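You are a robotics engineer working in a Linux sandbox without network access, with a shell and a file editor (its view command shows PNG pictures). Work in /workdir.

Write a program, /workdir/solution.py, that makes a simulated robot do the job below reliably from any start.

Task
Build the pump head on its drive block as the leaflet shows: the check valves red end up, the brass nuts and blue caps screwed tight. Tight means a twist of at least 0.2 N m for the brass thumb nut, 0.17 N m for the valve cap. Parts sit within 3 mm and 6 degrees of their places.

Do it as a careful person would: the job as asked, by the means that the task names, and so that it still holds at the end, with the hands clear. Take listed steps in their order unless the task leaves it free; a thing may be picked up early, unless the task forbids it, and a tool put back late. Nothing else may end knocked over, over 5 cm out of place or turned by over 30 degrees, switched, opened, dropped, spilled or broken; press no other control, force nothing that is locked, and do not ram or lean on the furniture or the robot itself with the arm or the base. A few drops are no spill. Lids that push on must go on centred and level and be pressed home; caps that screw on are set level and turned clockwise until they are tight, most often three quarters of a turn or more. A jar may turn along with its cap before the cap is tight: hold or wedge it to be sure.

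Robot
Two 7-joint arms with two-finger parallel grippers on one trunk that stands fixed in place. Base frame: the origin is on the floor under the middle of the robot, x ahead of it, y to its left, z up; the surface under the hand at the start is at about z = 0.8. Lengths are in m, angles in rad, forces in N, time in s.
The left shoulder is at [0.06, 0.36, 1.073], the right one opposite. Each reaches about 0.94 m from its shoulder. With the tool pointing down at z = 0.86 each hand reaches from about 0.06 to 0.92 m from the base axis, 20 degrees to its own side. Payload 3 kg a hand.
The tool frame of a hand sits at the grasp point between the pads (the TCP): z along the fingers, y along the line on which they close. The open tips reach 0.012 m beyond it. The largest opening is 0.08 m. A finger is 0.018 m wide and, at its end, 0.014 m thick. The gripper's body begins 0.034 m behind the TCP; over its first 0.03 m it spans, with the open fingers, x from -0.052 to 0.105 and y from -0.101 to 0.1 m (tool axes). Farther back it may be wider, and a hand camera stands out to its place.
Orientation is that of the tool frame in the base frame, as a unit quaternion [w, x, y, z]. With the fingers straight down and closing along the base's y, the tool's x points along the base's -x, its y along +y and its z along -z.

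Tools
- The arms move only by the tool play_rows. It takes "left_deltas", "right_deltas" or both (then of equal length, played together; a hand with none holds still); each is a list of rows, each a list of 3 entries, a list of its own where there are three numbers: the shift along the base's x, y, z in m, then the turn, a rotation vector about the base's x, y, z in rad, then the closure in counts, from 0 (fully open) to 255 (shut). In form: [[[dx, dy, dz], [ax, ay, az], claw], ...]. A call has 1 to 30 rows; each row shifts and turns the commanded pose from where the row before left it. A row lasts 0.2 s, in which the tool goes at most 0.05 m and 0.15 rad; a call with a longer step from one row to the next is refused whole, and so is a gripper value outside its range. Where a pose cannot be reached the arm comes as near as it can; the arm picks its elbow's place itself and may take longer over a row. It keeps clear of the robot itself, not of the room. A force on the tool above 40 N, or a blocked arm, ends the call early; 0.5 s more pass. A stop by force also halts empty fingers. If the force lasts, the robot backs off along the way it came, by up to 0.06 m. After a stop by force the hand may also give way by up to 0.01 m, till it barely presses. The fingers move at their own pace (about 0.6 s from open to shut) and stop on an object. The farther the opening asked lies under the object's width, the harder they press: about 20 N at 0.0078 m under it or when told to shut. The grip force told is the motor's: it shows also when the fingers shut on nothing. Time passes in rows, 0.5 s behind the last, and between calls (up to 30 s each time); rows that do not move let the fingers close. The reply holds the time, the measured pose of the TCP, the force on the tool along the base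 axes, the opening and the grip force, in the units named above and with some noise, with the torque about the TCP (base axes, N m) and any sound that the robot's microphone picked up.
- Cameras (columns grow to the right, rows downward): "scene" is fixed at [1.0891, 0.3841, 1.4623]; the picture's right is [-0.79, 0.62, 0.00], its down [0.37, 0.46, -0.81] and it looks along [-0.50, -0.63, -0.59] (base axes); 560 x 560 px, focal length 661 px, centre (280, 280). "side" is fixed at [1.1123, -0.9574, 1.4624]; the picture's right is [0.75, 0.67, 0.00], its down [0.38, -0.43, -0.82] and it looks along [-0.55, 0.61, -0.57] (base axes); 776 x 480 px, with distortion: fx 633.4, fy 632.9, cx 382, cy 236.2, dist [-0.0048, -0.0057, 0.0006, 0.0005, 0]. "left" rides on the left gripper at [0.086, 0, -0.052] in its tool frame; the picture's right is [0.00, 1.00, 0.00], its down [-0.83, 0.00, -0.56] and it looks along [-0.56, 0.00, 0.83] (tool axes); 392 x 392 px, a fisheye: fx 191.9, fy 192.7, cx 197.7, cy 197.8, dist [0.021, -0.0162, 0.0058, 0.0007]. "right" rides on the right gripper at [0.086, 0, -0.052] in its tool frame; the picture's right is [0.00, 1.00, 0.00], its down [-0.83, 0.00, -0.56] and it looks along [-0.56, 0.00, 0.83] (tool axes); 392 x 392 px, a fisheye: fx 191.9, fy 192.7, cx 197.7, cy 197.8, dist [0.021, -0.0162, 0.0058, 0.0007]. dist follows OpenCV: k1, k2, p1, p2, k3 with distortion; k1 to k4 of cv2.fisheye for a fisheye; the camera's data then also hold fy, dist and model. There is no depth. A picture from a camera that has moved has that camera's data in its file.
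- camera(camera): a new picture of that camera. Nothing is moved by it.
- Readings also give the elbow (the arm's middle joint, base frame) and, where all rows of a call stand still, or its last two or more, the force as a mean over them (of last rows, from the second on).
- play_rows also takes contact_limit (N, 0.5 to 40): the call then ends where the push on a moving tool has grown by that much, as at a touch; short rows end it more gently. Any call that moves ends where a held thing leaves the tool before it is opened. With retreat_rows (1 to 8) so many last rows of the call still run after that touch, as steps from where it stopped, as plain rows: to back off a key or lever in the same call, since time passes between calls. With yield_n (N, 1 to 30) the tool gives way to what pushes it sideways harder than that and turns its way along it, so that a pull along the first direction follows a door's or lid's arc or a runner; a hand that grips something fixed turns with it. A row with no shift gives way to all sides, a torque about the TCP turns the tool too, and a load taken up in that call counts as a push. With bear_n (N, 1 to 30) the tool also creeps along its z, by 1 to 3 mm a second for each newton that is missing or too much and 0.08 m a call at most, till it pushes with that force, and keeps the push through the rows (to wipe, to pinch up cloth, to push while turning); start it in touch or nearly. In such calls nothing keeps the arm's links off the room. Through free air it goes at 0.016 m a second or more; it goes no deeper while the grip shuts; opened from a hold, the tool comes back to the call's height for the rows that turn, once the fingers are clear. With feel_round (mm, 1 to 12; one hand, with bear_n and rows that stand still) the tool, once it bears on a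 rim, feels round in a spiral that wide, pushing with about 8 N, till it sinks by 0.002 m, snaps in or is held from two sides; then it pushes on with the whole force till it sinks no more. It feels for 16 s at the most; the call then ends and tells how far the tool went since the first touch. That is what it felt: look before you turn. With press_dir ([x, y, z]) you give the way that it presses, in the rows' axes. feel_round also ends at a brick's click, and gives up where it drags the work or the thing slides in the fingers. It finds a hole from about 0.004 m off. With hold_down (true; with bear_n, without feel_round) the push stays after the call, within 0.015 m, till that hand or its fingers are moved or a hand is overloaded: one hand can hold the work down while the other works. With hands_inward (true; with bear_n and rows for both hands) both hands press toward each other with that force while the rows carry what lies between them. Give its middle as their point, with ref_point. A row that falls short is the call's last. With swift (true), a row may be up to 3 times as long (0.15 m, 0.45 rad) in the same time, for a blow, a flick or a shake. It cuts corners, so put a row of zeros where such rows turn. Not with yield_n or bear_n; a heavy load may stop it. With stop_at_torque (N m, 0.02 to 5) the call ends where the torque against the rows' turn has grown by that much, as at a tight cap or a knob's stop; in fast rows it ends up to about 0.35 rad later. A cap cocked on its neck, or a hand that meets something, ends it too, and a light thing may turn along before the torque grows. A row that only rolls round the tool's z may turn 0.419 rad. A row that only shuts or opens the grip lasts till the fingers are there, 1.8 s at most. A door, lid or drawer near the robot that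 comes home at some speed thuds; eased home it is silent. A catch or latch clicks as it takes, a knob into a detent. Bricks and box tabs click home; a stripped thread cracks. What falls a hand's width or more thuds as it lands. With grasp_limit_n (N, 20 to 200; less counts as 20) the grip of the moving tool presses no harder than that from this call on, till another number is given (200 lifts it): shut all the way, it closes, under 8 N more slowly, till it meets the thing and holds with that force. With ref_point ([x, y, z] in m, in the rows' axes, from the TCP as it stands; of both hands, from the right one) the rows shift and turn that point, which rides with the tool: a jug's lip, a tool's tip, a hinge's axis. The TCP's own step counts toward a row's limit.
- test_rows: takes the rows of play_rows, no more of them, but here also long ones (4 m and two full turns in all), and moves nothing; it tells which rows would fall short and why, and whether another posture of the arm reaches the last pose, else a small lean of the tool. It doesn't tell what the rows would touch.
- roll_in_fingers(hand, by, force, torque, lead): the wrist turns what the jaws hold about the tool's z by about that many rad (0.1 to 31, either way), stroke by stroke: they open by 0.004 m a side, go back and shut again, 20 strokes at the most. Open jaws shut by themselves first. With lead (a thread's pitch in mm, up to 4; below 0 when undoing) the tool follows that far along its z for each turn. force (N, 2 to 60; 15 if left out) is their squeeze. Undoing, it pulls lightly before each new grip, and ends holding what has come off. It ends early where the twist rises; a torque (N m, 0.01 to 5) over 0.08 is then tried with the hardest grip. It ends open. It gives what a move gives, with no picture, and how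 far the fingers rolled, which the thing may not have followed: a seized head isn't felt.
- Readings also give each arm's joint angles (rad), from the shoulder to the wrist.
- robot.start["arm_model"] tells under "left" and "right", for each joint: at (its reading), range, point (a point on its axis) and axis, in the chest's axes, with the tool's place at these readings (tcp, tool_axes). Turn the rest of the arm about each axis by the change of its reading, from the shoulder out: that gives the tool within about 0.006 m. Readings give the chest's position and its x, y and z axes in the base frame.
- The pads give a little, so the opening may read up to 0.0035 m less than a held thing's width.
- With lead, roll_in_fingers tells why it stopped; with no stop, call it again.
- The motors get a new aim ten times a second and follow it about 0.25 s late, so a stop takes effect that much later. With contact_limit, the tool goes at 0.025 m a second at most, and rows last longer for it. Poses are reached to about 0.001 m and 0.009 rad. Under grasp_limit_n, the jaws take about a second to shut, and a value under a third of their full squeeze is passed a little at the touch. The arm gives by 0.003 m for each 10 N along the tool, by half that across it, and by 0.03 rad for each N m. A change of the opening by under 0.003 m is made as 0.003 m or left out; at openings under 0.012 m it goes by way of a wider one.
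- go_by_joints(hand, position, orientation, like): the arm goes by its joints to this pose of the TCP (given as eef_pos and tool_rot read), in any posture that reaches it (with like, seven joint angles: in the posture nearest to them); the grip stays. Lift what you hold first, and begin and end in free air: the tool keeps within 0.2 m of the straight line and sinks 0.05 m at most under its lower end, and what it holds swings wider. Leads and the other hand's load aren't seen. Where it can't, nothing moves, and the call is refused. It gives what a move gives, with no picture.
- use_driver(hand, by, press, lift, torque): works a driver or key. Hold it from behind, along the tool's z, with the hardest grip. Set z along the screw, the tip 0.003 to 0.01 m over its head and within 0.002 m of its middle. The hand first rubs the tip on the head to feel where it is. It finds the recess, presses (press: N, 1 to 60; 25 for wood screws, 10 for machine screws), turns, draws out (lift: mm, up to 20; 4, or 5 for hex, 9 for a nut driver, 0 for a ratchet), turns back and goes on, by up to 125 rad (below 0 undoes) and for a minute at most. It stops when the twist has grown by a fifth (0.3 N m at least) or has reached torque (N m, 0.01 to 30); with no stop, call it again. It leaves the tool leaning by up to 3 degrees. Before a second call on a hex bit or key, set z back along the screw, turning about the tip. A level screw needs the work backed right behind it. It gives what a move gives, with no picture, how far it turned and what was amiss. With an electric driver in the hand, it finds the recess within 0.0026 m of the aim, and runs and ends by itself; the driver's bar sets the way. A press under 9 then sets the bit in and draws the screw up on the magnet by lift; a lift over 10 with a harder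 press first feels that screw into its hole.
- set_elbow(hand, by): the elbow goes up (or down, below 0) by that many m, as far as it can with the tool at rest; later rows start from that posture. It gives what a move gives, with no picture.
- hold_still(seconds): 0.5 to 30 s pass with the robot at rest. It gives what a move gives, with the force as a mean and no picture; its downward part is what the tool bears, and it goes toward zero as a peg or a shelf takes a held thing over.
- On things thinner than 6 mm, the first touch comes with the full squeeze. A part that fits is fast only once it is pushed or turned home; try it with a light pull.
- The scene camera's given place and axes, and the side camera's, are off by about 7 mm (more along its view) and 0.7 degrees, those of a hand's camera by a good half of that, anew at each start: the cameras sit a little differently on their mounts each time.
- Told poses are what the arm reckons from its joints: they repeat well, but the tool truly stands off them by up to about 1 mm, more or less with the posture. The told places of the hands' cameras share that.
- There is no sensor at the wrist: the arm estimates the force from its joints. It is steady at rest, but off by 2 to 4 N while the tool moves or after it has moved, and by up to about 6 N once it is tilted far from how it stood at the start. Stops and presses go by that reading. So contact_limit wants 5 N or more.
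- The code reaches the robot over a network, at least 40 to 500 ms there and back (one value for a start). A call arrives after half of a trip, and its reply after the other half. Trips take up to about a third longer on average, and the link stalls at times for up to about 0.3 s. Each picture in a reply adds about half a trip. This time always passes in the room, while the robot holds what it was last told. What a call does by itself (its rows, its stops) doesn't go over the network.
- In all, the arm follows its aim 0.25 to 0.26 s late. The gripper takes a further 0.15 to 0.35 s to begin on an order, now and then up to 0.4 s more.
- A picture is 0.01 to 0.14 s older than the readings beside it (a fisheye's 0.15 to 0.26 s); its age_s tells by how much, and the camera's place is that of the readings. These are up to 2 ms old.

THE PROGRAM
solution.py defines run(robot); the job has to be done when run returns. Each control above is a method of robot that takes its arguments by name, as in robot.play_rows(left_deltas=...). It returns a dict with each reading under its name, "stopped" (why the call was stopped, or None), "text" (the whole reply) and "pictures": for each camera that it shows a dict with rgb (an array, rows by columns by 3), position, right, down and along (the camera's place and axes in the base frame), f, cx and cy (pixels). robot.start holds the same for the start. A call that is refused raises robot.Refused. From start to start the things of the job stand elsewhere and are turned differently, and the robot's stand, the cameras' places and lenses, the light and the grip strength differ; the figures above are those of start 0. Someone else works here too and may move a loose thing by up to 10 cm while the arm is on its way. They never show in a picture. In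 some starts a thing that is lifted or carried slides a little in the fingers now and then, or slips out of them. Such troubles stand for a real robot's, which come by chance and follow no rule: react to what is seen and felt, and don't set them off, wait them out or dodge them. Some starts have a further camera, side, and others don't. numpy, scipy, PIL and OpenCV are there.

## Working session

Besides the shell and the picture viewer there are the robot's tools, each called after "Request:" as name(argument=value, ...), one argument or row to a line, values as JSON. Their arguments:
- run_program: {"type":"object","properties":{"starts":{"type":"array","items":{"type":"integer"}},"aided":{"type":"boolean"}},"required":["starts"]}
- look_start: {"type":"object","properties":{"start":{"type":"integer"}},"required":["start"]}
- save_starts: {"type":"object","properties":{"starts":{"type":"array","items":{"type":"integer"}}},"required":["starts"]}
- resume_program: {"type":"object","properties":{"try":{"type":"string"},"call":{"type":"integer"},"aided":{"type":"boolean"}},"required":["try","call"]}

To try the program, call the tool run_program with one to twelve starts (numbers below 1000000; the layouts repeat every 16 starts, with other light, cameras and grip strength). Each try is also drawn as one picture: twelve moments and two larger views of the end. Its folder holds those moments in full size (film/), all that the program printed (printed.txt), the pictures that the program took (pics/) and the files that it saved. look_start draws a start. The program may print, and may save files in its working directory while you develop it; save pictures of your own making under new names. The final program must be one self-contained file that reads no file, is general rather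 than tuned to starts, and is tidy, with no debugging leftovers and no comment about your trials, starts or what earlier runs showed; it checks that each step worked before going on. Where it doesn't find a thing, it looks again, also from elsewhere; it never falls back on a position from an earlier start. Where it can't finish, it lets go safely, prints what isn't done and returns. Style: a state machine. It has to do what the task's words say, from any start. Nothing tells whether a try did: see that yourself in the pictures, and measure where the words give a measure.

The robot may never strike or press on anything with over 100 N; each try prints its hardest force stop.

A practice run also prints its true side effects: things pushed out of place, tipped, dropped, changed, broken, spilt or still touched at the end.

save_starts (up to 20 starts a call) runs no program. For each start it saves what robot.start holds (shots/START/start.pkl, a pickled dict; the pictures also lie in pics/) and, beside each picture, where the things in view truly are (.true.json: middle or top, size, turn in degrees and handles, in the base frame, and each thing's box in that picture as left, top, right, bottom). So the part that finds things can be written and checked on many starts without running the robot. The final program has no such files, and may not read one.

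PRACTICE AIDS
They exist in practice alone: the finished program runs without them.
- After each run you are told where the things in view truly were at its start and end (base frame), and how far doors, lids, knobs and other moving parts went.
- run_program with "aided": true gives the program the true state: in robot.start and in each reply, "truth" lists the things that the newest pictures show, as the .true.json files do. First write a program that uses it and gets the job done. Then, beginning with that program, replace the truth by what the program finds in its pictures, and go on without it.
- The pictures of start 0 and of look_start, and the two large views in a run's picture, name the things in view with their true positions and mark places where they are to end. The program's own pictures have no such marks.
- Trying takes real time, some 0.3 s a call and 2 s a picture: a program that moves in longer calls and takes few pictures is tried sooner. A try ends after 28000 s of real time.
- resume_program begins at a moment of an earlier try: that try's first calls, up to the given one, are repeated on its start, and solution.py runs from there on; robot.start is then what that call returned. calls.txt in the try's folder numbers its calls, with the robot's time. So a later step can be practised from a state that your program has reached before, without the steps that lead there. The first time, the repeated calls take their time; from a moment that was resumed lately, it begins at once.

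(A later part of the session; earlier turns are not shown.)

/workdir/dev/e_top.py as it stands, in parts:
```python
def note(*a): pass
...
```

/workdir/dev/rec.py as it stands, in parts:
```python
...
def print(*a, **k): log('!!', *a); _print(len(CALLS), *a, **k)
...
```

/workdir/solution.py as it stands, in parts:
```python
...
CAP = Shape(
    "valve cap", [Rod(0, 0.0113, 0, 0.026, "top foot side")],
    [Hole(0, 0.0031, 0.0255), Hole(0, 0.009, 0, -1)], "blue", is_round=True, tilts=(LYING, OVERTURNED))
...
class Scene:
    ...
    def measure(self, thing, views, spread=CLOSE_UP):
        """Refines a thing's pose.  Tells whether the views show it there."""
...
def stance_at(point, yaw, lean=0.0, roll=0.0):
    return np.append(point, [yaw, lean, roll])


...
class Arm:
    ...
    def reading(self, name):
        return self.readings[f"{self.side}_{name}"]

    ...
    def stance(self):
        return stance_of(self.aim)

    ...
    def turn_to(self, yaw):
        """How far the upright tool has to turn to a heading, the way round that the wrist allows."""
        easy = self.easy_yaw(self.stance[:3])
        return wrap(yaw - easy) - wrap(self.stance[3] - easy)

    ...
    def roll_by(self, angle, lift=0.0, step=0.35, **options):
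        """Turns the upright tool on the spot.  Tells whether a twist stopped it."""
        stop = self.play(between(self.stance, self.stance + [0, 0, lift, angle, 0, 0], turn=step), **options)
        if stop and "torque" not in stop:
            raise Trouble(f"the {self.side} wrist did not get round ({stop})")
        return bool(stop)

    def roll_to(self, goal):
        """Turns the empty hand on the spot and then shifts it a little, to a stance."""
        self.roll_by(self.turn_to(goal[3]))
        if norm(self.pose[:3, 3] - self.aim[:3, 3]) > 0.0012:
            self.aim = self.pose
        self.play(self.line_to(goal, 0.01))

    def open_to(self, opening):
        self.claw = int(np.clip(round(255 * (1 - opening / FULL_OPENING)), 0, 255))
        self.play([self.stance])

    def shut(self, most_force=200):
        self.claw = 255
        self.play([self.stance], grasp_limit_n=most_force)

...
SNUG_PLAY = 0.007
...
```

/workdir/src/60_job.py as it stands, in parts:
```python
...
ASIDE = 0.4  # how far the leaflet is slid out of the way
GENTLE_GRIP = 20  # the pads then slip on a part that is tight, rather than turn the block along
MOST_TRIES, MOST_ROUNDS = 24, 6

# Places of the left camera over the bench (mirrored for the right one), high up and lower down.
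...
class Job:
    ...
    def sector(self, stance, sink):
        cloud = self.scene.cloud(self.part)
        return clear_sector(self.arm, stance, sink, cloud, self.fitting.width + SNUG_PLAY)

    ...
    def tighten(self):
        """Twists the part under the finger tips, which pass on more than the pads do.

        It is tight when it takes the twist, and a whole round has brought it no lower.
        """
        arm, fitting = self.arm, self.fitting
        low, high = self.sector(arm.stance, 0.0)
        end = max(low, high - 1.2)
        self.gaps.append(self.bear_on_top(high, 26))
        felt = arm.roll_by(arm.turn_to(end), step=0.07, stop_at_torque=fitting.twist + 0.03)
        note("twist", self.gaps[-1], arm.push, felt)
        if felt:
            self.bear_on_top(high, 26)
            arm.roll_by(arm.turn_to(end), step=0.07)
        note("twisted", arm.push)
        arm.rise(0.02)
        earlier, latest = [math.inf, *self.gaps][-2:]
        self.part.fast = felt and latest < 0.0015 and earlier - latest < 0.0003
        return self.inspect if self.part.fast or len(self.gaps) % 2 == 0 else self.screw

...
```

```bash
cd /workdir && cat runs/051_start173/printed.txt | cut -c1-260; echo; cat runs/052_start163/printed.txt | cut -c1-260; grep -n "Fitting(" -A3 src/*.py | head -60; grep -n "def clear_sector" -A25 src/*.py
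```

```text
start (-17.0, [0.598, -0.091]) [0.511, 0.363, -0.087, 1.969, 0.04, 0.812, -0.55]
(0.013, 26, -2.2, -1.2) {} base -17.0 yaw (-19.0, [0.598, -0.091]) | press d [0.2 0.3] tilt [-0.86 -4.39]->[ 4.39 -0.86] F [ 0.8 -1.7 24.4] T [0.02 0.15 0.17] | end d [ 1.4 -7.4  0. ] F [ -2.7 -18.   26.8] T [0.18 0.58 0.42] w 0.0133 
undo the right arm fell short
(0.013, 33, -2.2, -1.2) {} base -20.0 yaw (-20.0, [0.598, -0.091]) | press d [0.1 0.6] tilt [5.25 3.53]->[10.5   7.05] F [-0.1 -2.8 31.5] T [0.24 0.33 0.2 ] | end d [ 1.5 -7.  -0.3] F [0.5 0.8 3.3] T [ 0.32 -0.04  0.06] w 0.013 stopped in row 18 (right hand): 
undo the right arm fell short
(0.017, 33, -2.2, -1.2) {} base -17.0 yaw (-17.0, [0.598, -0.091]) | press d [0.3 0.1] tilt [ 4.39 -0.86]->[12.96  5.65] F [-1.7 -2.1 31.2] T [ 0.26 -0.2   0.26] | end d [ 0.4 -3.7  0. ] F [-1.6 -7.5 32.3] T [0.16 0.31 0.22] w 0.0173 
undo the right arm fell short
(0.013, 33, -1.0, -1.2) {} base -17.0 yaw (-19.0, [0.598, -0.091]) | press d [0.2 0.1] tilt [2.82 0.24]->[-3.06  2.58] F [-1.6 -4.7 32.4] T [0.27 0.32 0.05] | end d [-0.4 -1.5  0.2] F [-4.3 -6.  31.8] T [ 0.28  0.   -0.03] w 0.0139 
undo the right arm fell short
(0.013, 33, 0.2, -1.2) {} base -19.0 yaw (-21.0, [0.598, -0.091]) | press d [-0.1 -0.2] tilt [-6.17 -1.38]->[-15.91   1.63] F [ 0.6 -1.3 31.3] T [-0.02  0.11  0.16] | end d [ 3.6 -7.6  0.4] F [  5.7 -14.2  31.9] T [0.11 0.52 0.39] w 0.0137 
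undo the right arm fell short
(0.013, 28, -1.0, -1.2) {'bear_n': 30} base -22.0 yaw (-23.0, [0.598, -0.091]) | press d [0.2 0.4] tilt [2.82 0.23]->[-4.58  3.88] F [-1.5 -4.  26.8] T [0.37 0.2  0.36] | end d [-0.8 -4.7  0. ] F [ -6.2 -10.2  30.7] T [0.22 0.25 0.34] w 0.0119 
undo the right arm fell short
(0.013, 33, -1.0, -1.2, 0.3) {} base -23.0 yaw (-25.0, [0.598, -0.091]) | press d [ 0.5 -0.1] tilt [ 1.77 -4.11]->[-5.88  2.34] F [ 0.7 -3.  31.2] T [0.31 0.48 0.19] | end d [ 0.7 -4.6  0. ] F [ 0.9 -1.8  2.6] T [0.42 0.1  0.12] w 0.0133 stopped in row 4 (righ
undo the right arm fell short
(0.008, 33, -1.0, -1.2) {} base -23.0 yaw (-24.0, [0.598, -0.091]) | press d [ 0.3 -0.1] tilt [ 1.53 -1.29]->[-1.53  1.29] F [-2.3 -4.2 31. ] T [0.29 0.39 0.2 ] | end d [ 0.1 -7.1  0.1] F [ -5.4 -17.5  32.8] T [0.14 0.39 0.43] w 0.0056 
undo the right arm fell short
(0.019, 33, -1.0, -1.2) {} base -24.0 yaw (-24.0, [0.598, -0.091]) | press d [-0.2  0. ] tilt [-2.58 -3.06]->[-7.64  6.45] F [ 0.2 -1.6 31.7] T [0.24 0.35 0.21] | end d [ 1.5 -1.5 -0.1] F [ 1.5 -5.7 31.8] T [0.13 0.2  0.31] w 0.0196 
undo the right arm fell short

undo (45, 0.35, 0.07)  (15, 0)
push (27,)  4N/26/0.0:15 8N/26/0.0:15 10N/26/0.1:15 13N/26/0.9:14 13N/25/2.7:13 12N/25/4.8:13 12N/25/7.7:13 12N/25/9.2:12 11N/22/12.2:12 block 0 [0. 0.]
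push (27,)  3N/25/0.1:12 5N/25/0.0:12 9N/25/0.0:12 11N/25/1.1:11 11N/25/3.6:11 12N/24/5.4:11 12N/23/7.4:11 12N/23/9.4:10 12N/23/11.1:10 block 0 [0. 0.]
push (27,)  4N/25/0.0:10 6N/26/-0.0:10 10N/25/0.1:10 14N/25/0.2:10 15N/25/0.4:9 11N/25/5.0:8 15N/25/5.1:8 18N/25/5.3:7 19N/25/6.2:5 block 0 [0. 0.]
undo (45, 0.7, 0.07)  (44, 0)
pads (20,)  (3, 0)
pads (20,)  (0, 0)
pads (25,)  (-3, 0)
pads (30,)  (-5, 0)
pads (35,)  (-8, 0)
pads (45, -1.0, 0.1)  (-16, 0)
undo (45, 0.4886921905584123, 0.07)  (12, 0)
top (0.013, 26, -2.2, -1.2)  (-2, 0) N 24.7 d [ 0.4 -5.4] F [ -4.5 -14.3  25. ] 
top (0.013, 26, -2.2, -1.2)  (-6, 0) N 24.8 d [-0.8 -8. ] F [ -8.8 -18.   28.9] 
undo (45, 0.3141592653589793, 0.07)  (12, 0)
top (0.013, 32, -2.2, -1.2)  (-5, 0) N 30.5 d [-0.5 -8.5] F [ -4.5 -18.7  32.9] 
top (0.013, 32, -2.2, -1.2)  (-7, 0) N 30.1 d [ 1.1 -7.9] F [-0.2 -2.   4.6] stopped in row 18 
undo (45, 0.33161255787892263, 0.07)  (12, 0)
top (0.013, 32, -1.0, -1.2)  (-8, 0) N 30.2 d [-1.3 -5.7] F [ -7.6 -14.9  33.2] 
top (0.013, 32, -1.0, -1.2)  (-13, 0) N 29.6 d [-2.4 -5.4] F [ -7.8 -14.   32.3] 
undo (45, 0.4363323129985824, 0.07)  (12, 0)
top (0.013, 32, 0.2, -1.2)  (-5, 0) N 30.6 d [ 1.9 -9.2] F [  3.4 -18.1  33.8] 
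top (0.013, 32, 0.2, -1.2)  (-6, 0) N 30.4 d [  2.8 -10.5] F [  7.3 -21.4  32.1] 
undo (45, 0.3141592653589793, 0.07)  (11, 0)
top (0.018, 32, -1.0, -1.2)  (-1, 0) N 30.2 d [ 0.2 -2.2] F [-4.3 -7.9 31.3] 
top (0.018, 32, -1.0, -1.2)  (-2, 0) N 30.4 d [-0.7 -2.4] F [-5.  -9.  32.8] 
undo (45, 0.24434609527920614, 0.07)  (9, 0)
top (0.013, 30, -2.2, -2.4)  (-8, 0) N 29.6 d [-0.9 -7.9] F [-1.6 -2.1  5. ] stopped in row 22 
top (0.013, 30, -2.2, -2.4)  (-14, 0) N 27.8 d [-1.3 -5.2] F [ -9.9 -13.8  30.9] 
src/50_plan.py:13:    Fitting(PISTON, 0.0138, 0.037, 0.066, 0.0, BORES, BLOCK, 0.05, 0.036, 0.026),
src/50_plan.py:14:    Fitting(PLATE, 0.032, 0.022, 0.018, 0.013, (0,), BLOCK, 0.105, 0.0525, 0.05),
src/50_plan.py:15:    Fitting(SEAL, 0.0138, 0.0138, 0.0088, 0.008, BORES, PLATE, 0.092, 0.069, 0.068),
src/50_plan.py:16:    Fitting(HEAD, 0.032, 0.022, 0.028, 0.013, (0,), BLOCK, 0.105, 0.068, 0.068),
src/50_plan.py:17:    Fitting(NUT, 0.0256, 0.016, 0.017, 0.016, STUDS, BLOCK, 0.105, 0.1018, 0.096, 0.001, 0.2),
src/50_plan.py:18:    Fitting(VALVE, 0.0098, 0.026, 0.024, 0.0, BORES, HEAD, 0.11, 0.098, 0.096),
src/50_plan.py:19:    Fitting(CAP, 0.0226, 0.024, 0.026, 0.013, BORES, HEAD, 0.12, 0.1084, 0.104, 0.0015, 0.17),
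src/50_plan.py:20:    Fitting(LINK, 0.063, 0.025, 0.0248, 0.055, (0,), HEAD, 0.13, 0.127, 0.122))
src/50_plan.py-21-# From what tilt off a resting pose, and from what height, a part that is let go settles in it.
src/50_plan.py-22-LEEWAY = {PISTON: (0.16, 0.002), PLATE: (0.9, 0.01), SEAL: (0.6, 0.01), HEAD: (0.6, 0.032),
src/50_plan.py-23-          NUT: (0.4, 0.008), VALVE: (0.2, 0.003), CAP: (0.35, 0.004), LINK: (0.09, 0.002)}
src/50_plan.py:215:def clear_sector(arm, stance, sink, cloud, opening):
src/50_plan.py-216-    """The headings between which the hand can turn on the spot while it sinks by so much."""
src/50_plan.py-217-    def clear(yaw):
src/50_plan.py-218-        turned = stance_at(stance[:3], yaw)
src/50_plan.py-219-        return all(arm.spare_reach(s) > 0.001 and arm.room(s, cloud, opening, False) > 0.0015
src/50_plan.py-220-                   for s in (turned, raised(turned, -sink)))
src/50_plan.py-221-
src/50_plan.py-222-    low, high = ([stance[3], *itertools.takewhile(clear, stance[3] + sign * ALL_ROUND[1:])][-1]
src/50_plan.py-223-                 for sign in BOTH)
src/50_plan.py-224-    easy = stance[3] + wrap(arm.easy_yaw(stance[:3]) - stance[3])
src/50_plan.py-225-    middle = min(max(easy, low + STROKE / 2), high - STROKE / 2)
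src/50_plan.py-226-    return max(low, middle - STROKE / 2), min(high, middle + STROKE / 2)
src/50_plan.py-227-
src/50_plan.py-228-
src/50_plan.py-229-def tracks(part, toward, cloud):
src/50_plan.py-230-    """The straight ways on which a part can slide into the open, those toward a point first."""
src/50_plan.py-231-    cloud = near(cloud[cloud[:, 2] > part.floor + 0.002], part.middle, 0.25)
src/50_plan.py-232-    options = []
src/50_plan.py-233-    for length, turn in grid_of((0.09, 0.07, 0.05), wrap(ALL_ROUND)):
src/50_plan.py-234-        shifts = np.linspace(0, length, 10)[:, None] * heading(bearing(part.middle, toward) + turn)
src/50_plan.py-235-        gaps = [side_gap(part.shape, nudged(part.pose, shift), cloud) for shift in shifts]
src/50_plan.py-236-        if min(gaps) > min(gaps[0] - 0.001, 0.012) and gaps[-1] > 0.012:
src/50_plan.py-237-            options.append((abs(turn) - 10 * length - 30 * min(gaps[-1], 0.06), shifts))
src/50_plan.py-238-    return [shifts for _, shifts in sorted(options, key=lambda option: option[0])]
src/50_plan.py-239-
src/50_plan.py-240-
```

```bash
cd /workdir && grep -n "def inspect" -A50 src/60_job.py; grep -n "    def run" -A40 src/60_job.py; grep -n "self.gaps" src/*.py; cat runs/050_start16*/printed.txt | grep -i "after\|twist" | cut -c1-200
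```

```text
609:    def inspect(self):
610-        """Checks by sight how the part sits at its place, and whether it has to go further down."""
611-        fitting, part, views = self.fitting, self.part, self.views_of_place()
612-        if not self.measure_place(views):
613-            return self.lose(self.scene.block)
614-        seat = self.place_at(fitting.seat, self.turn)
615-        merit, found = find_placed(fitting, seat, views, self.scene.others(part))
616-        note("seated", merit, (found.pose - seat)[:3, 3], views)
617-        if merit < SEEN:
618-            part.pose, part.fitted = found.pose, False
619-            return self.lose(part)
620-        proud = (found.pose - seat)[2, 3]
621-        if (proud > 0.002 or not part.fast) and len(self.gaps) < MOST_ROUNDS:
622-            part.pose = nudged(seat, proud * UP)
623-            return self.screw if fitting.pitch else self.push_home
624-        if proud > 0.003:
625-            raise Trouble(f"the {part.shape.name} does not go down to its seat")
626-        part.pose = nudged(seat, -self.offset)
627-        self.steps.pop(0)
628-        self.part, self.turn, self.failures, self.scene.illusions, self.tries = None, None, [], [], 0
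629-        return self.choose
630-
631-    def review(self):
632-        """Looks whether a part that left the fingers near its place has come down on it."""
633-        fitting, views = self.fitting, self.views_of_place()
634-        if not self.measure_place(views):
635-            return self.lose(self.scene.block)
636-        merit, found = find_placed(fitting, self.place_at(fitting.seat, self.turn), views, self.scene.others())
637-        note("review", merit, found)
638-        if merit < SEEN:
639-            return self.search
640-        found.fitted, self.part = True, found
641-        self.scene.things.append(found)
642-        return self.inspect
643-
644-    def sector(self, stance, sink):
645-        cloud = self.scene.cloud(self.part)
646-        return clear_sector(self.arm, stance, sink, cloud, self.fitting.width + SNUG_PLAY)
647-
648-    def screw(self):
649-        """Turns the part down its thread, stroke by stroke, and on against its seat."""
650-        arm, fitting, part = self.arm, self.fitting, self.part
651-        seated = self.place_at(fitting.seat + fitting.grip)[:3, 3]
652-        proud = max(0.0, self.foot_height() - fitting.seat)
653-        to_turn = math.tau * (proud / fitting.pitch + 0.7)
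654-        low, high = self.sector(stance_at(seated + proud * UP, arm.stance[3]), proud)
655-        note("sector", low, high, seated, proud)
656-        if high - low < 0.4:
657-            raise Trouble(f"the hand has no room to turn the {part.shape.name}")
658-        while to_turn > 0:
659-            arm.open_to(fitting.width + SNUG_PLAY)
77:    def run(self):
78-        state = self.survey
79-        while state:
80-            self.scene.least = max(FAINT, SEEN - 0.01 * self.tries)
81-            try:
82-                state = state()
83-            except Exception as trouble:
84-                note("error", trouble)
85-                print(f"{state.__name__}: {trouble}")
86-                self.tries += 1
87-                state = self.recover
88-            if state and self.tries > MOST_TRIES:
89-                state = self.abandon if self.steps and self.builder else self.finish
90-
91-    # Where things belong
92-
93-    def place_at(self, height, turn=0.0):
94-        """The pose of the present part over its place, with its foot so high on the block."""
95-        return nudged(self.scene.block.pose @ upright(self.x, 0, height, turn), self.offset)
96-
97-    def holding_at(self, pose):
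98-        return stance_of(pose @ inverse(self.arm.hold))
99-
100-    def foot_height(self):
101-        return self.part.pose[2, 3] - self.scene.block.pose[2, 3]
102-
103-    # Looking
104-
105-    def nearest_arm(self, point):
106-        return min(self.arms, key=lambda arm: norm(arm.shoulder - point))
107-
108-    def use(self, arm):
109-        """Makes this the working arm, with the other one out of its way."""
110-        if self.arm not in (arm, None):
111-            self.park(self.arm)
112-        self.arm = arm
113-
114-    def park(self, arm):
115-        side = math.copysign(0.55, arm.shoulder[1])
116-        arm.travel(stance_at((0.46, side, HIGH + 0.04), math.pi), self.scene.cloud())
117-
src/60_job.py:74:        self.gaps, self.failures, self.abandoned, self.handy = [], [], [], {}
src/60_job.py:547:        self.facing, self.gaps = stance[3] - askew, []
src/60_job.py:621:        if (proud > 0.002 or not part.fast) and len(self.gaps) < MOST_ROUNDS:
src/60_job.py:696:        self.gaps.append(self.bear_on_top(high, 26))
src/60_job.py:698:        note("twist", self.gaps[-1], arm.push, felt)
src/60_job.py:704:        earlier, latest = [math.inf, *self.gaps][-2:]
src/60_job.py:706:        return self.inspect if self.part.fast or len(self.gaps) % 2 == 0 else self.screw
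src/60_job.py:710:        self.gaps.append(self.bear_on_top(self.arm.stance[3], 32))
src/60_job.py:711:        note("push", self.gaps[-1], self.arm.push)
src/60_job.py:712:        self.part.fast = self.gaps[-1] < 0.0015
522 after screw brass thumb nut -0.068 (172.0, 108.0)
737 after tighten brass thumb nut -0.068 (153.0, 107.0) False
748 after screw brass thumb nut -0.068 (153.0, 107.0)
777 after tighten brass thumb nut -0.068 (152.0, 107.0) True
964 after test (150.0, 107.0)
1100 after screw brass thumb nut 0.068 (-25.0, 107.0)
1128 after tighten brass thumb nut 0.068 (-42.0, 107.0) False
1139 after screw brass thumb nut 0.068 (-42.0, 107.0)
1168 after tighten brass thumb nut 0.068 (-45.0, 107.0) True
1355 after test (-47.0, 107.0)
1537 after screw valve cap -0.025 (-120.0, 107.0)
1738 after tighten valve cap -0.025 (-134.0, 107.0) False
1749 after screw valve cap -0.025 (-134.0, 107.0)
1777 after tighten valve cap -0.025 (-134.0, 107.0) True
1964 after test (-144.0, 107.0)
2051 after screw valve cap 0.025 (62.0, 107.0)
2069 after tighten valve cap 0.025 (57.0, 107.0) False
2080 after screw valve cap 0.025 (57.0, 107.0)
2112 after tighten valve cap 0.025 (53.0, 107.0) True
2299 after test (36.0, 107.0)
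2414 done: all parts are seated, and the nuts and caps took their twist
461 after screw brass thumb nut -0.068 (176.0, -90.0)
681 after tighten brass thumb nut -0.068 (167.0, -90.0) False
692 after screw brass thumb nut -0.068 (167.0, -90.0)
726 after tighten brass thumb nut -0.068 (166.0, -90.0) True
913 after test (163.0, -90.0)
1030 after screw brass thumb nut 0.068 (105.0, -90.0)
1045 after tighten brass thumb nut 0.068 (104.0, -90.0) False
1056 after screw brass thumb nut 0.068 (104.0, -90.0)
1071 after tighten brass thumb nut 0.068 (103.0, -90.0) False
1090 after screw brass thumb nut 0.068 (102.0, -90.0)
1121 after tighten brass thumb nut 0.068 (101.0, -90.0) True
1308 after test (99.0, -90.0)
1491 after screw valve cap -0.025 (115.0, -90.0)
1712 after tighten valve cap -0.025 (108.0, -90.0) False
1723 after screw valve cap -0.025 (107.0, -90.0)
1758 after tighten valve cap -0.025 (107.0, -90.0) True
1945 after test (93.0, -90.0)
2051 after screw valve cap 0.025 (88.0, -90.0)
2066 after tighten valve cap 0.025 (85.0, -90.0) False
2077 after screw valve cap 0.025 (85.0, -90.0)
2109 after tighten valve cap 0.025 (83.0, -90.0) True
2296 after test (72.0, -90.0)
2366 done: all parts are seated, and the nuts and caps took their twist
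```

```bash
cd /workdir && cat dev/measure.py | head -40; ls runs/049_start200; ls old | head -80 | tr '\n' ' '; grep -l GENTLE_GRIP -r old | sort | head -3; grep -n "^STROKE\|^SNUG_PLAY\|^TIPS" src/*.py; sed -n 1,12p src/50_plan.py
```

```text
"""true end poses (as told after a run) against their places on the block"""
import numpy as np,sys
# start: block x y yaw | plate x y z yaw | head x y z yaw | link x y z yaw | pistons, seals, valves, nuts, caps (x y z each)
R={
174:"0.680 -0.243 104|0.680 -0.243 .859 104|0.681 -0.243 .889 -76|0.681 -0.243 .945 -76|.686 -.268 .859 .674 -.219 .859|.686 -.268 .872 .674 -.219 .872|.687 -.268 .908 .674 -.219 .908|.697 -.309 .904 .663 -.177 .904|.674 -.219 .917 .687 -.267 .917",
190:"0.680 -0.243 105|.681 -.244 .859 105|.680 -.243 .889 -75|.680 -.243 .945 -75|.687 -.268 .859 .674 -.219 .859|.687 -.267 .872 .674 -.219 .872|.687 -.267 .908 .674 -.219 .908|.698 -.309 .904 .663 -.178 .904|.674 -.219 .917 .686 -.267 .917",
191:"0.790 -0.376 -27|.790 -.376 .859 -27|.790 -.376 .889 153|.790 -.376 .945 153|.813 -.387 .859 .768 -.365 .859|.813 -.387 .872 .768 -.365 .872|.813 -.387 .908 .768 -.365 .908|.730 -.345 .904 .851 -.407 .904|.813 -.387 .917 .768 -.365 .917",
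192:"0.616 -0.280 94|.616 -.280 .859 94|.616 -.279 .889 94|.616 -.279 .945 94|.618 -.305 .859 .614 -.254 .859|.614 -.254 .872 .618 -.304 .872|.618 -.304 .908 .614 -.255 .908|.612 -.212 .904 .620 -.347 .904|.618 -.304 .917 .614 -.254 .917",
193:"0.664 -0.298 -68|.664 -.298 .859 112|.664 -.298 .889 112|.664 -.298 .945 112|.673 -.321 .859 .654 -.275 .859|.673 -.321 .872 .655 -.275 .872|.673 -.321 .908 .655 -.275 .908|.689 -.361 .904 .638 -.235 .904|.655 -.275 .917 .673 -.321 .917",
194:"0.661 -0.306 89|.662 -.306 .859 89|.661 -.305 .889 89|.661 -.305 .945 -91|.661 -.330 .859 .662 -.280 .859|.661 -.330 .872 .662 -.280 .872|.661 -.330 .908 .662 -.280 .908|.660 -.374 .904 .662 -.238 .904|.662 -.280 .917 .661 -.330 .917",
195:"0.650 -0.193 107|.650 -.193 .859 107|.650 -.193 .889 107|.650 -.194 .945 107|.658 -.217 .859 .643 -.170 .859|.643 -.169 .872 .658 -.217 .872|.657 -.218 .908 .643 -.170 .908|.631 -.128 .904 .670 -.259 .904|.657 -.217 .917 .643 -.169 .917",
196:"0.555 -0.261 -91|.555 -.261 .859 -91|.555 -.261 .889 89|.555 -.261 .945 -91|.554 -.286 .859 .555 -.236 .859|.554 -.286 .872 .555 -.236 .872|.555 -.286 .908 .556 -.236 .908|.553 -.329 .904 .557 -.193 .904|.555 -.286 .917 .556 -.236 .917",
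197:"0.668 -0.131 89|.668 -.131 .859 -91|.669 -.130 .889 89|.669 -.130 .945 -91|.668 -.156 .859 .669 -.106 .859|.668 -.156 .872 .669 -.106 .872|.668 -.155 .908 .669 -.105 .908|.668 -.199 .904 .669 -.063 .904|.668 -.155 .917 .669 -.105 .917",
198:"0.722 0.132 -91|.722 .132 .859 -91|.723 .132 .889 -91|.722 .133 .945 -91|.722 .107 .859 .723 .157 .859|.722 .107 .872 .723 .157 .872|.722 .108 .908 .723 .158 .908|.723 .200 .904 .721 .064 .904|.723 .157 .917 .722 .107 .917",
199:"0.726 -0.250 -166|.726 -.250 .859 -166|.727 -.250 .889 14|.726 -.250 .945 14|.702 -.256 .859 .750 -.244 .859|.750 -.244 .872 .702 -.256 .872|.702 -.256 .908 .751 -.244 .908|.660 -.267 .904 .792 -.234 .904|.751 -.244 .917 .702 -.256 .917",
200:"0.586 -0.168 53|.586 -.167 .859 52|.586 -.168 .889 52|.586 -.168 .945 52|.571 -.188 .859 .601 -.148 .859|.571 -.188 .872 .601 -.148 .872|.601 -.148 .908 .571 -.188 .908|.544 -.222 .904 .627 -.114 .904|.570 -.188 .917 .601 -.148 .917"}
LONG=(.859,.889,.9453); PAIR=((.025,.859),(.025,.8724),(.025,.908),(.068,.9045),(.025,.917))
for s,t in R.items():
    g=[np.array(list(map(float,p.split()))) for p in t.split('|')]
    x,y,a=g[0]; u=np.array([np.cos(np.radians(a)),np.sin(np.radians(a)),0]); d=[];turn=[]
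    for p,z in zip(g[1:4],LONG): d.append(np.linalg.norm(p[:3]-[x,y,z])); turn.append(abs((p[3]-a+90)%180-90))
    for p,(r,z) in zip(g[4:],PAIR):
        P=p.reshape(2,3); sg=np.sign((P-[x,y,z])@u); assert sg[0]==-sg[1]
        d+=list(np.linalg.norm(P-[x,y,z]-sg[:,None]*r*u,axis=1))
    print(s,'worst offset %.1f mm, worst turn %.0f deg'%(1e3*max(d),max(turn)))
calls.txt
film
film.png
pics
printed.txt
solution.py
final_a.py solution_049.py src_a src_b v25 v26 v28 v29 v30 v33 v36 v40 v42 v44 v45 v46 v47 old/solution_049.py
old/v40/60_job.py
old/v42/60_job.py
src/50_plan.py:33:SNUG_PLAY = 0.007
src/50_plan.py:35:TIPS = 0.012  # how far the finger tips reach beyond it
src/50_plan.py:40:STROKE = 3.0  # the most that the wrist turns in one go

# ---------------------------------------------------------------------------- planning

# How each kind of part is gripped and fitted, in the leaflet's order.  `width` lies between the
# pads and `grip` is the height of the grasp point over the part's foot.  The finger tips can
# press on it at the height `top`, standing `tips` apart.  `places` lie along the block, on the
# `base` part.  The foot meets the base at the height `entry`, slides in as far as `stop` and
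# ends at `seat`; a threaded part gets there along its `pitch`, and has to take a `twist`.
Fitting = namedtuple("Fitting", "shape width grip top tips places base entry stop seat pitch twist",
                     defaults=(0, 0))
BORES, STUDS = (-BORE_X, BORE_X), (-STUD_X, STUD_X)
FITTINGS = (
```

```bash
cd /workdir && python3 - <<'E'
import glob,json,os,re
for d in sorted(glob.glob('runs/0[0-2]*')):
    fs=[f for f in os.listdir(d) if f.endswith('.txt') or f.endswith('.json')]
    print(d,fs); break
E
grep -l "cracks\|crack" runs/*/printed.txt runs/*/calls.txt 2>/dev/null | head
```

```text
runs/002_start4 ['calls.txt', 'printed.txt']
```

```bash
cd /workdir && python3 - <<'E'
p='src/60_job.py'; s=open(p).read()
def rep(a,b):
    global s
    assert s.count(a)==1,a
    s=s.replace(a,b)
rep('''rather than turn the block along
''','''rather than turn the block along
FIRM_GRIP = 38
''')
rep('''        arm.open_to(fitting.width + SNUG_PLAY)
        return self.tighten

    def bear_on_top''','''        arm.open_to(fitting.width + SNUG_PLAY)
        return self.wring if part.shape is CAP and self.gaps else self.tighten

    def mid_stroke(self, angle):
        """The headings from and to which to turn by up to so much, where the wrist runs truest."""
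        low, high = self.sector(self.arm.stance, 0.0)
        start = min(high, (low + high + angle) / 2)
        return start, max(low, start - angle)

    def wring(self):
        """Turns a seated cap on, slowly and in a firm grip: its top is narrow for the finger tips."""
        arm = self.arm
        start, end = self.mid_stroke(0.5)
        arm.roll_to(stance_at(arm.stance[:3], start))
        arm.shut(FIRM_GRIP)
        arm.roll_by(end - start, step=0.017)
        note("wring", arm.force, arm.reading("gripper_force"))
        arm.open_to(self.fitting.width + SNUG_PLAY)
        return self.tighten

    def bear_on_top''')
rep('''        """Twists the part under the finger tips, which pass on more than the pads do.
''','''        """Twists the part under the finger tips, which pass on more than gentle pads do.
''')
rep('''        end = max(low, high - 1.2)
        self.gaps.append(self.bear_on_top(high, 26))
        felt = arm.roll_by(arm.turn_to(end), step=0.07, stop_at_torque=fitting.twist + 0.03)
        note("twist", self.gaps[-1], arm.push, felt)
        if felt:
            self.bear_on_top(high, 26)
            arm.roll_by(arm.turn_to(end), step=0.07)
        note("twisted", arm.push)
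''','''        start, end = self.mid_stroke(1.0)
        self.gaps.append(self.bear_on_top(high, 26))
        felt = arm.roll_by(arm.turn_to(max(low, high - 1.2)), step=0.07, stop_at_torque=fitting.twist + 0.03)
        note("twist", self.gaps[-1], arm.push, felt)
        for _ in range(2 if felt else 0):
            self.bear_on_top(start, 30)
            arm.roll_by(arm.turn_to(end), step=0.07)
            note("twisted", arm.force)
''')
open(p,'w').write(s)
E
python dev/final.py && grep -n "def wring" -B8 -A50 solution.py
```

```text
2619 lines; long: []
unused: []
2486-        return self.wring if part.shape is CAP and self.gaps else self.tighten
2487-
2488-    def mid_stroke(self, angle):
2489-        """The headings from and to which to turn by up to so much, where the wrist runs truest."""
2490-        low, high = self.sector(self.arm.stance, 0.0)
2491-        start = min(high, (low + high + angle) / 2)
2492-        return start, max(low, start - angle)
2493-
2494:    def wring(self):
2495-        """Turns a seated cap on, slowly and in a firm grip: its top is narrow for the finger tips."""
2496-        arm = self.arm
2497-        start, end = self.mid_stroke(0.5)
2498-        arm.roll_to(stance_at(arm.stance[:3], start))
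2499-        arm.shut(FIRM_GRIP)
2500-        arm.roll_by(end - start, step=0.017)
2501-        arm.open_to(self.fitting.width + SNUG_PLAY)
2502-        return self.tighten
2503-
2504-    def bear_on_top(self, yaw, force):
2505-        """Presses the finger tips on the part's top.  Returns the gap that is left to its seat."""
2506-        arm, fitting = self.arm, self.fitting
2507-        seated = self.place_at(fitting.seat + fitting.top + TIPS)[:3, 3]
2508-        over = stance_at(seated + (max(fitting.stop, self.foot_height()) - fitting.seat + 0.003) * UP, yaw)
2509-        arm.rise(max(0.0, over[2] - arm.stance[2]))
2510-        arm.roll_to(raised(over, arm.stance[2] - over[2]))
2511-        arm.open_to(fitting.tips)
2512-        arm.settle(over)
2513-        arm.press(force)
2514-        gap = arm.pose[2, 3] - seated[2]
2515-        if gap < -0.0025:
2516-            raise Trouble(f"the {self.part.shape.name} is not felt where it should be")
2517-        self.part.pose = self.place_at(fitting.seat + gap, self.turn)
2518-        return gap
2519-
2520-    def tighten(self):
2521-        """Twists the part under the finger tips, which pass on more than gentle pads do.
2522-
2523-        It is tight when it takes the twist, and a whole round has brought it no lower.
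2524-        """
2525-        arm, fitting = self.arm, self.fitting
2526-        low, high = self.sector(arm.stance, 0.0)
2527-        start, end = self.mid_stroke(1.0)
2528-        self.gaps.append(self.bear_on_top(high, 26))
2529-        felt = arm.roll_by(arm.turn_to(max(low, high - 1.2)), step=0.07, stop_at_torque=fitting.twist + 0.03)
2530-        for _ in range(2 if felt else 0):
2531-            self.bear_on_top(start, 30)
2532-            arm.roll_by(arm.turn_to(end), step=0.07)
2533-        arm.rise(0.02)
2534-        earlier, latest = [math.inf, *self.gaps][-2:]
2535-        self.part.fast = felt and latest < 0.0015 and earlier - latest < 0.0003
2536-        return self.inspect if self.part.fast or len(self.gaps) % 2 == 0 else self.screw
2537-
2538-    def push_home(self):
2539-        """Presses the part onto its seat."""
2540-        self.gaps.append(self.bear_on_top(self.arm.stance[3], 32))
2541-        self.part.fast = self.gaps[-1] < 0.0015
2542-        return self.inspect
2543-
2544-    # States: trouble, and the end
```

```bash
cd /workdir && python3 - <<'E'
p='src/60_job.py'; s=open(p).read()
def rep(a,b):
    global s
    assert s.count(a)==1,a
    s=s.replace(a,b)
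rep('''            self.bear_on_top(start, 30)
''','''            self.bear_on_top(start, 30 if len(self.gaps) <= 2 else 27)  # less, once it has needed more rounds
''')
open(p,'w').write(s)
E
python dev/final.py && python3 -m py_compile solution.py && mkdir -p old/v48 && cp src/*.py old/v48/ && cp solution.py old/solution_053.py && md5sum solution.py
```

```text
2619 lines; long: []
unused: []
011570bfa419f008a8fd1b528dac18b6  solution.py
```

Request:
run_program(
  starts=[201,202,203],
)

```text
start 201: the program ran to its end; ended at 2650 s after 1937 calls; force stops 0; side effects: none; picture: runs/053_start201/film.png
truly, at the start (base frame, m): pump drive block middle [0.713, -0.225, 0.852], turned -116.0 degrees; wash plate middle [0.592, -0.464, 0.809], turned -97.0 degrees; pump head middle [0.66, -0.54, 0.821], turned 84.0 degrees; piston middle [0.606, -0.048, 0.839], turned 95.0 degrees; piston seal middle [0.538, -0.057, 0.804], turned 29.0 degrees; check valve middle [0.662, -0.402, 0.812], turned -114.0 degrees; piston middle [0.602, -0.004, 0.839], turned 95.0 degrees; piston seal middle [0.849, 0.141, 0.804], turned -74.0 degrees; check valve middle [0.874, 0.016, 0.812], turned -29.0 degrees; link capillary middle [0.694, 0.069, 0.823], turned -15.0 degrees; brass thumb nut middle [0.919, -0.185, 0.808], turned 53.0 degrees; valve cap middle [0.563, -0.102, 0.813], turned -13.0 degrees; brass thumb nut middle [0.562, -0.213, 0.808], turned -74.0 degrees; valve cap middle [0.519, -0.008, 0.813], turned -78.0 degrees; leaflet middle [0.428, -0.428, 0.933], turned 90.0 degrees; piston holder middle [0.6, 0.026, 0.81], turned 95.0 degrees
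truly, at the end (base frame, m): pump drive block middle [0.712, -0.225, 0.852], turned -117.0 degrees; wash plate middle [0.711, -0.226, 0.859], turned -117.0 degrees; pump head middle [0.712, -0.225, 0.889], turned 63.0 degrees; piston middle [0.7, -0.247, 0.859], turned 74.0 degrees; piston seal middle [0.7, -0.247, 0.872], turned 17.0 degrees; check valve middle [0.7, -0.247, 0.908], turned -96.0 degrees; piston middle [0.723, -0.203, 0.859], turned 74.0 degrees; piston seal middle [0.723, -0.203, 0.872], turned -56.0 degrees; check valve middle [0.723, -0.202, 0.908], turned -71.0 degrees; link capillary middle [0.712, -0.225, 0.945], turned -117.0 degrees; brass thumb nut middle [0.743, -0.165, 0.904], turned 133.0 degrees; valve cap middle [0.7, -0.247, 0.917], turned -51.0 degrees; brass thumb nut middle [0.68, -0.286, 0.904], turned -110.0 degrees; valve cap middle [0.723, -0.202, 0.917], turned -120.0 degrees; leaflet middle [0.424, -0.427, 0.933], turned 90.0 degrees
set_down: the piston seal has left the fingers
carry: the link capillary has left the fingers
no link capillary is known
the link capillary has slid in the fingers
done: all parts are seated, and the nuts and caps took their twist

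start 202: the program ran to its end; ended at 2280 s after 1566 calls; force stops 1, the hardest at 40 N; side effects: none; picture: runs/053_start202/film.png
truly, at the start (base frame, m): pump drive block middle [0.688, -0.203, 0.852], turned 176.0 degrees; wash plate middle [0.795, -0.473, 0.809], turned -56.0 degrees; pump head middle [0.667, -0.465, 0.821], turned 71.0 degrees; piston middle [0.574, -0.071, 0.839], turned 98.0 degrees; piston seal middle [0.731, -0.008, 0.804], turned -143.0 degrees; check valve middle [0.473, -0.09, 0.812], turned 159.0 degrees; piston middle [0.568, -0.027, 0.839], turned 98.0 degrees; piston seal middle [0.529, -0.124, 0.804], turned -25.0 degrees; check valve middle [0.489, 0.029, 0.812], turned 10.0 degrees; link capillary middle [0.507, -0.17, 0.823], turned 11.0 degrees; brass thumb nut middle [0.574, -0.476, 0.808], turned 58.0 degrees; valve cap middle [0.865, -0.252, 0.813], turned 99.0 degrees; brass thumb nut middle [0.744, -0.083, 0.808], turned -174.0 degrees; valve cap middle [0.716, -0.325, 0.813], turned -119.0 degrees; leaflet middle [0.38, -0.423, 0.933], turned 93.0 degrees; piston holder middle [0.563, 0.003, 0.81], turned 98.0 degrees
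truly, at the end (base frame, m): pump drive block middle [0.687, -0.204, 0.852], turned 174.0 degrees; wash plate middle [0.687, -0.204, 0.859], turned 175.0 degrees; pump head middle [0.687, -0.205, 0.889], turned -5.0 degrees; piston middle [0.712, -0.207, 0.859], turned 85.0 degrees; piston seal middle [0.662, -0.202, 0.872], turned -163.0 degrees; check valve middle [0.712, -0.207, 0.908], turned 139.0 degrees; piston middle [0.662, -0.202, 0.859], turned 74.0 degrees; piston seal middle [0.711, -0.207, 0.872], turned -60.0 degrees; check valve middle [0.662, -0.202, 0.908], turned -25.0 degrees; link capillary middle [0.687, -0.205, 0.945], turned -5.0 degrees; brass thumb nut middle [0.619, -0.198, 0.904], turned 42.0 degrees; valve cap middle [0.662, -0.202, 0.917], turned 67.0 degrees; brass thumb nut middle [0.755, -0.211, 0.904], turned 143.0 degrees; valve cap middle [0.712, -0.207, 0.917], turned -136.0 degrees; leaflet middle [0.38, -0.423, 0.933], turned 93.0 degrees
done: all parts are seated, and the nuts and caps took their twist

start 203: the program ran to its end; ended at 2468 s after 1993 calls; force stops 5, the hardest at 45 N; side effects: none; picture: runs/053_start203/film.png
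truly, at the start (base frame, m): pump drive block middle [0.544, -0.11, 0.852], turned 4.0 degrees; wash plate middle [0.803, -0.198, 0.809], turned 156.0 degrees; pump head middle [0.834, -0.11, 0.821], turned -179.0 degrees; piston middle [0.62, 0.033, 0.839], turned 97.0 degrees; piston seal middle [0.684, 0.203, 0.804], turned 6.0 degrees; check valve middle [0.73, -0.102, 0.812], turned -147.0 degrees; piston middle [0.615, 0.078, 0.839], turned 97.0 degrees; piston seal middle [0.793, -0.04, 0.804], turned 47.0 degrees; check valve middle [0.741, 0.033, 0.812], turned 109.0 degrees; link capillary middle [0.877, -0.037, 0.823], turned -42.0 degrees; brass thumb nut middle [0.641, -0.228, 0.808], turned 105.0 degrees; valve cap middle [0.69, -0.113, 0.813], turned -33.0 degrees; brass thumb nut middle [0.67, -0.341, 0.808], turned 17.0 degrees; valve cap middle [0.482, 0.104, 0.813], turned -8.0 degrees; piston holder middle [0.611, 0.108, 0.81], turned 97.0 degrees; leaflet middle [0.421, -0.414, 0.933], turned 89.0 degrees
truly, at the end (base frame, m): pump drive block middle [0.543, -0.111, 0.852], turned 3.0 degrees; wash plate middle [0.544, -0.11, 0.859], turned -177.0 degrees; pump head middle [0.544, -0.11, 0.889], turned -177.0 degrees; piston middle [0.518, -0.112, 0.859], turned 82.0 degrees; piston seal middle [0.568, -0.109, 0.872], turned -36.0 degrees; check valve middle [0.519, -0.112, 0.908], turned -128.0 degrees; piston middle [0.568, -0.109, 0.859], turned 81.0 degrees; piston seal middle [0.518, -0.112, 0.872], turned -56.0 degrees; check valve middle [0.569, -0.109, 0.908], turned 23.0 degrees; link capillary middle [0.543, -0.11, 0.945], turned 3.0 degrees; brass thumb nut middle [0.475, -0.115, 0.904], turned 85.0 degrees; valve cap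 middle [0.519, -0.112, 0.917], turned -20.0 degrees; brass thumb nut middle [0.611, -0.107, 0.904], turned 18.0 degrees; valve cap middle [0.569, -0.109, 0.917], turned -50.0 degrees; leaflet middle [0.421, -0.414, 0.933], turned 89.0 degrees
the wash plate has slid in the fingers
tighten: the right wrist did not get round (stopped in row 12 (right hand): the force on the tool passed its limit at 40 N (the readings are from after the stop); the commanded pose is now the measured one)
tighten: the right wrist did not get round (stopped in row 12 (right hand): the force on the tool passed its limit at 45 N (the readings are from after the stop); the commanded pose is now the measured one)
tighten: the right wrist did not get round (stopped in row 15 (right hand): the force on the tool passed its limit at 42 N (the readings are from after the stop); the commanded pose is now the measured one)
tighten: the right wrist did not get round (stopped in row 15 (right hand): the force on the tool passed its limit at 43 N (the readings are from after the stop); the commanded pose is now the measured one)
tighten: the right wrist did not get round (stopped in row 15 (right hand): the force on the tool passed its limit at 40 N (the readings are from after the stop); the commanded pose is now the measured one)
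done: all parts are seated, and the nuts and caps took their twist
```

```bash
cd /workdir && md5sum solution.py old/solution_053.py runs/053_start203/solution.py && for s in 201 202 203; do stat -c '%y %n' runs/053_start$s/film.png; done; grep -n -i "stopped\|force on" runs/053_start20[23]/calls.txt | cut -c1-220 | head -20; head -3 runs/053_start203/calls.txt | cut -c1-200
```

```text
011570bfa419f008a8fd1b528dac18b6  solution.py
011570bfa419f008a8fd1b528dac18b6  old/solution_053.py
011570bfa419f008a8fd1b528dac18b6  runs/053_start203/solution.py
1970-01-01 00:00:00.000000000 +0000 runs/053_start201/film.png
1970-01-01 00:00:00.000000000 +0000 runs/053_start202/film.png
1970-01-01 00:00:00.000000000 +0000 runs/053_start203/film.png
1 2.4 s play_rows
2 2.5 s test_rows
3 6.0 s play_rows
```

View /workdir/runs/053_start203/film.png

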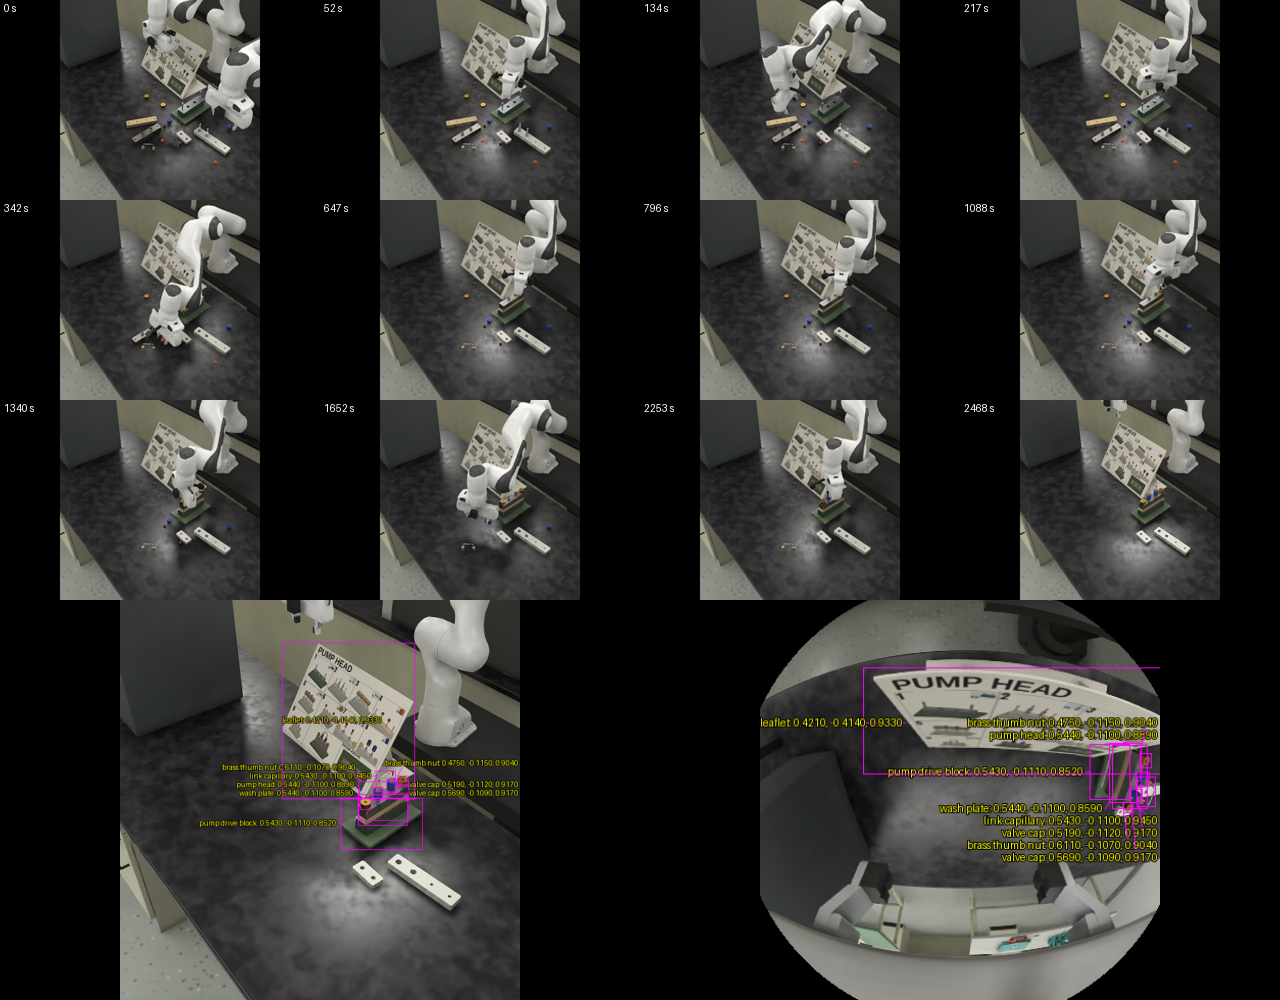

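```bash
cd /workdir && python3 - <<'E'
s=open('dev/measure.py').read()
new='''R={
201:"0.712 -0.225 -117|.711 -.226 .859 -117|.712 -.225 .889 63|.712 -.225 .945 -117|.700 -.247 .859 .723 -.203 .859|.700 -.247 .872 .723 -.203 .872|.700 -.247 .908 .723 -.202 .908|.743 -.165 .904 .680 -.286 .904|.700 -.247 .917 .723 -.202 .917",
202:"0.687 -0.204 174|.687 -.204 .859 175|.687 -.205 .889 -5|.687 -.205 .945 -5|.712 -.207 .859 .662 -.202 .859|.662 -.202 .872 .711 -.207 .872|.712 -.207 .908 .662 -.202 .908|.619 -.198 .904 .755 -.211 .904|.662 -.202 .917 .712 -.207 .917",
203:"0.543 -0.111 3|.544 -.110 .859 -177|.544 -.110 .889 -177|.543 -.110 .945 3|.518 -.112 .859 .568 -.109 .859|.568 -.109 .872 .518 -.112 .872|.519 -.112 .908 .569 -.109 .908|.475 -.115 .904 .611 -.107 .904|.519 -.112 .917 .569 -.109 .917",
'''
open('dev/measure.py','w').write(s.replace('R={\n',new,1))
E
python3 dev/measure.py; stat -c '%y %z %n' runs/053_start20[123]; grep -n "note(\|truth\|pickle\|open(" solution.py | head; for s in 194 195 196 197 198 199 200; do echo "$s: $(cut -c1-110 runs/049_start$s/printed.txt | tr '\n' '|')"; done
```

```text
201 worst offset 1.4 mm, worst turn 0 deg
202 worst offset 1.3 mm, worst turn 1 deg
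203 worst offset 1.4 mm, worst turn 0 deg
174 worst offset 1.2 mm, worst turn 0 deg
190 worst offset 1.4 mm, worst turn 0 deg
191 worst offset 0.9 mm, worst turn 0 deg
192 worst offset 1.2 mm, worst turn 0 deg
193 worst offset 0.7 mm, worst turn 0 deg
194 worst offset 1.2 mm, worst turn 0 deg
195 worst offset 1.1 mm, worst turn 0 deg
196 worst offset 1.0 mm, worst turn 0 deg
197 worst offset 1.4 mm, worst turn 0 deg
198 worst offset 1.2 mm, worst turn 0 deg
199 worst offset 1.0 mm, worst turn 0 deg
200 worst offset 1.2 mm, worst turn 1 deg
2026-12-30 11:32:25.478668732 +0000 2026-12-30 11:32:25.478668732 +0000 runs/053_start201
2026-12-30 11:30:21.390663498 +0000 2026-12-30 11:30:21.390663498 +0000 runs/053_start202
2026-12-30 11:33:22.474671136 +0000 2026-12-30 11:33:22.474671136 +0000 runs/053_start203
194: the wash plate has slid in the fingers|done: all parts are seated, and the nuts and caps took their twist|
195: tighten: the right wrist did not get round (stopped in row 18 (right hand): the force on the tool passed its l|done: all parts are seated, and the nuts and caps took their twist|
196: tighten: the right wrist did not get round (stopped in row 17 (right hand): the force on the tool passed its l|pick: the brass thumb nut is not between the fingers|pick: the brass thumb nut has left the fingers|the valve cap has slid in the fingers|done: all parts are seated, and the nuts and caps took their twist|
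197: done: all parts are seated, and the nuts and caps took their twist|
198: done: all parts are seated, and the nuts and caps took their twist|
199: done: all parts are seated, and the nuts and caps took their twist|
200: pick: the wash plate is not between the fingers|carry: the wash plate has left the fingers|done: all parts are seated, and the nuts and caps took their twist|
```

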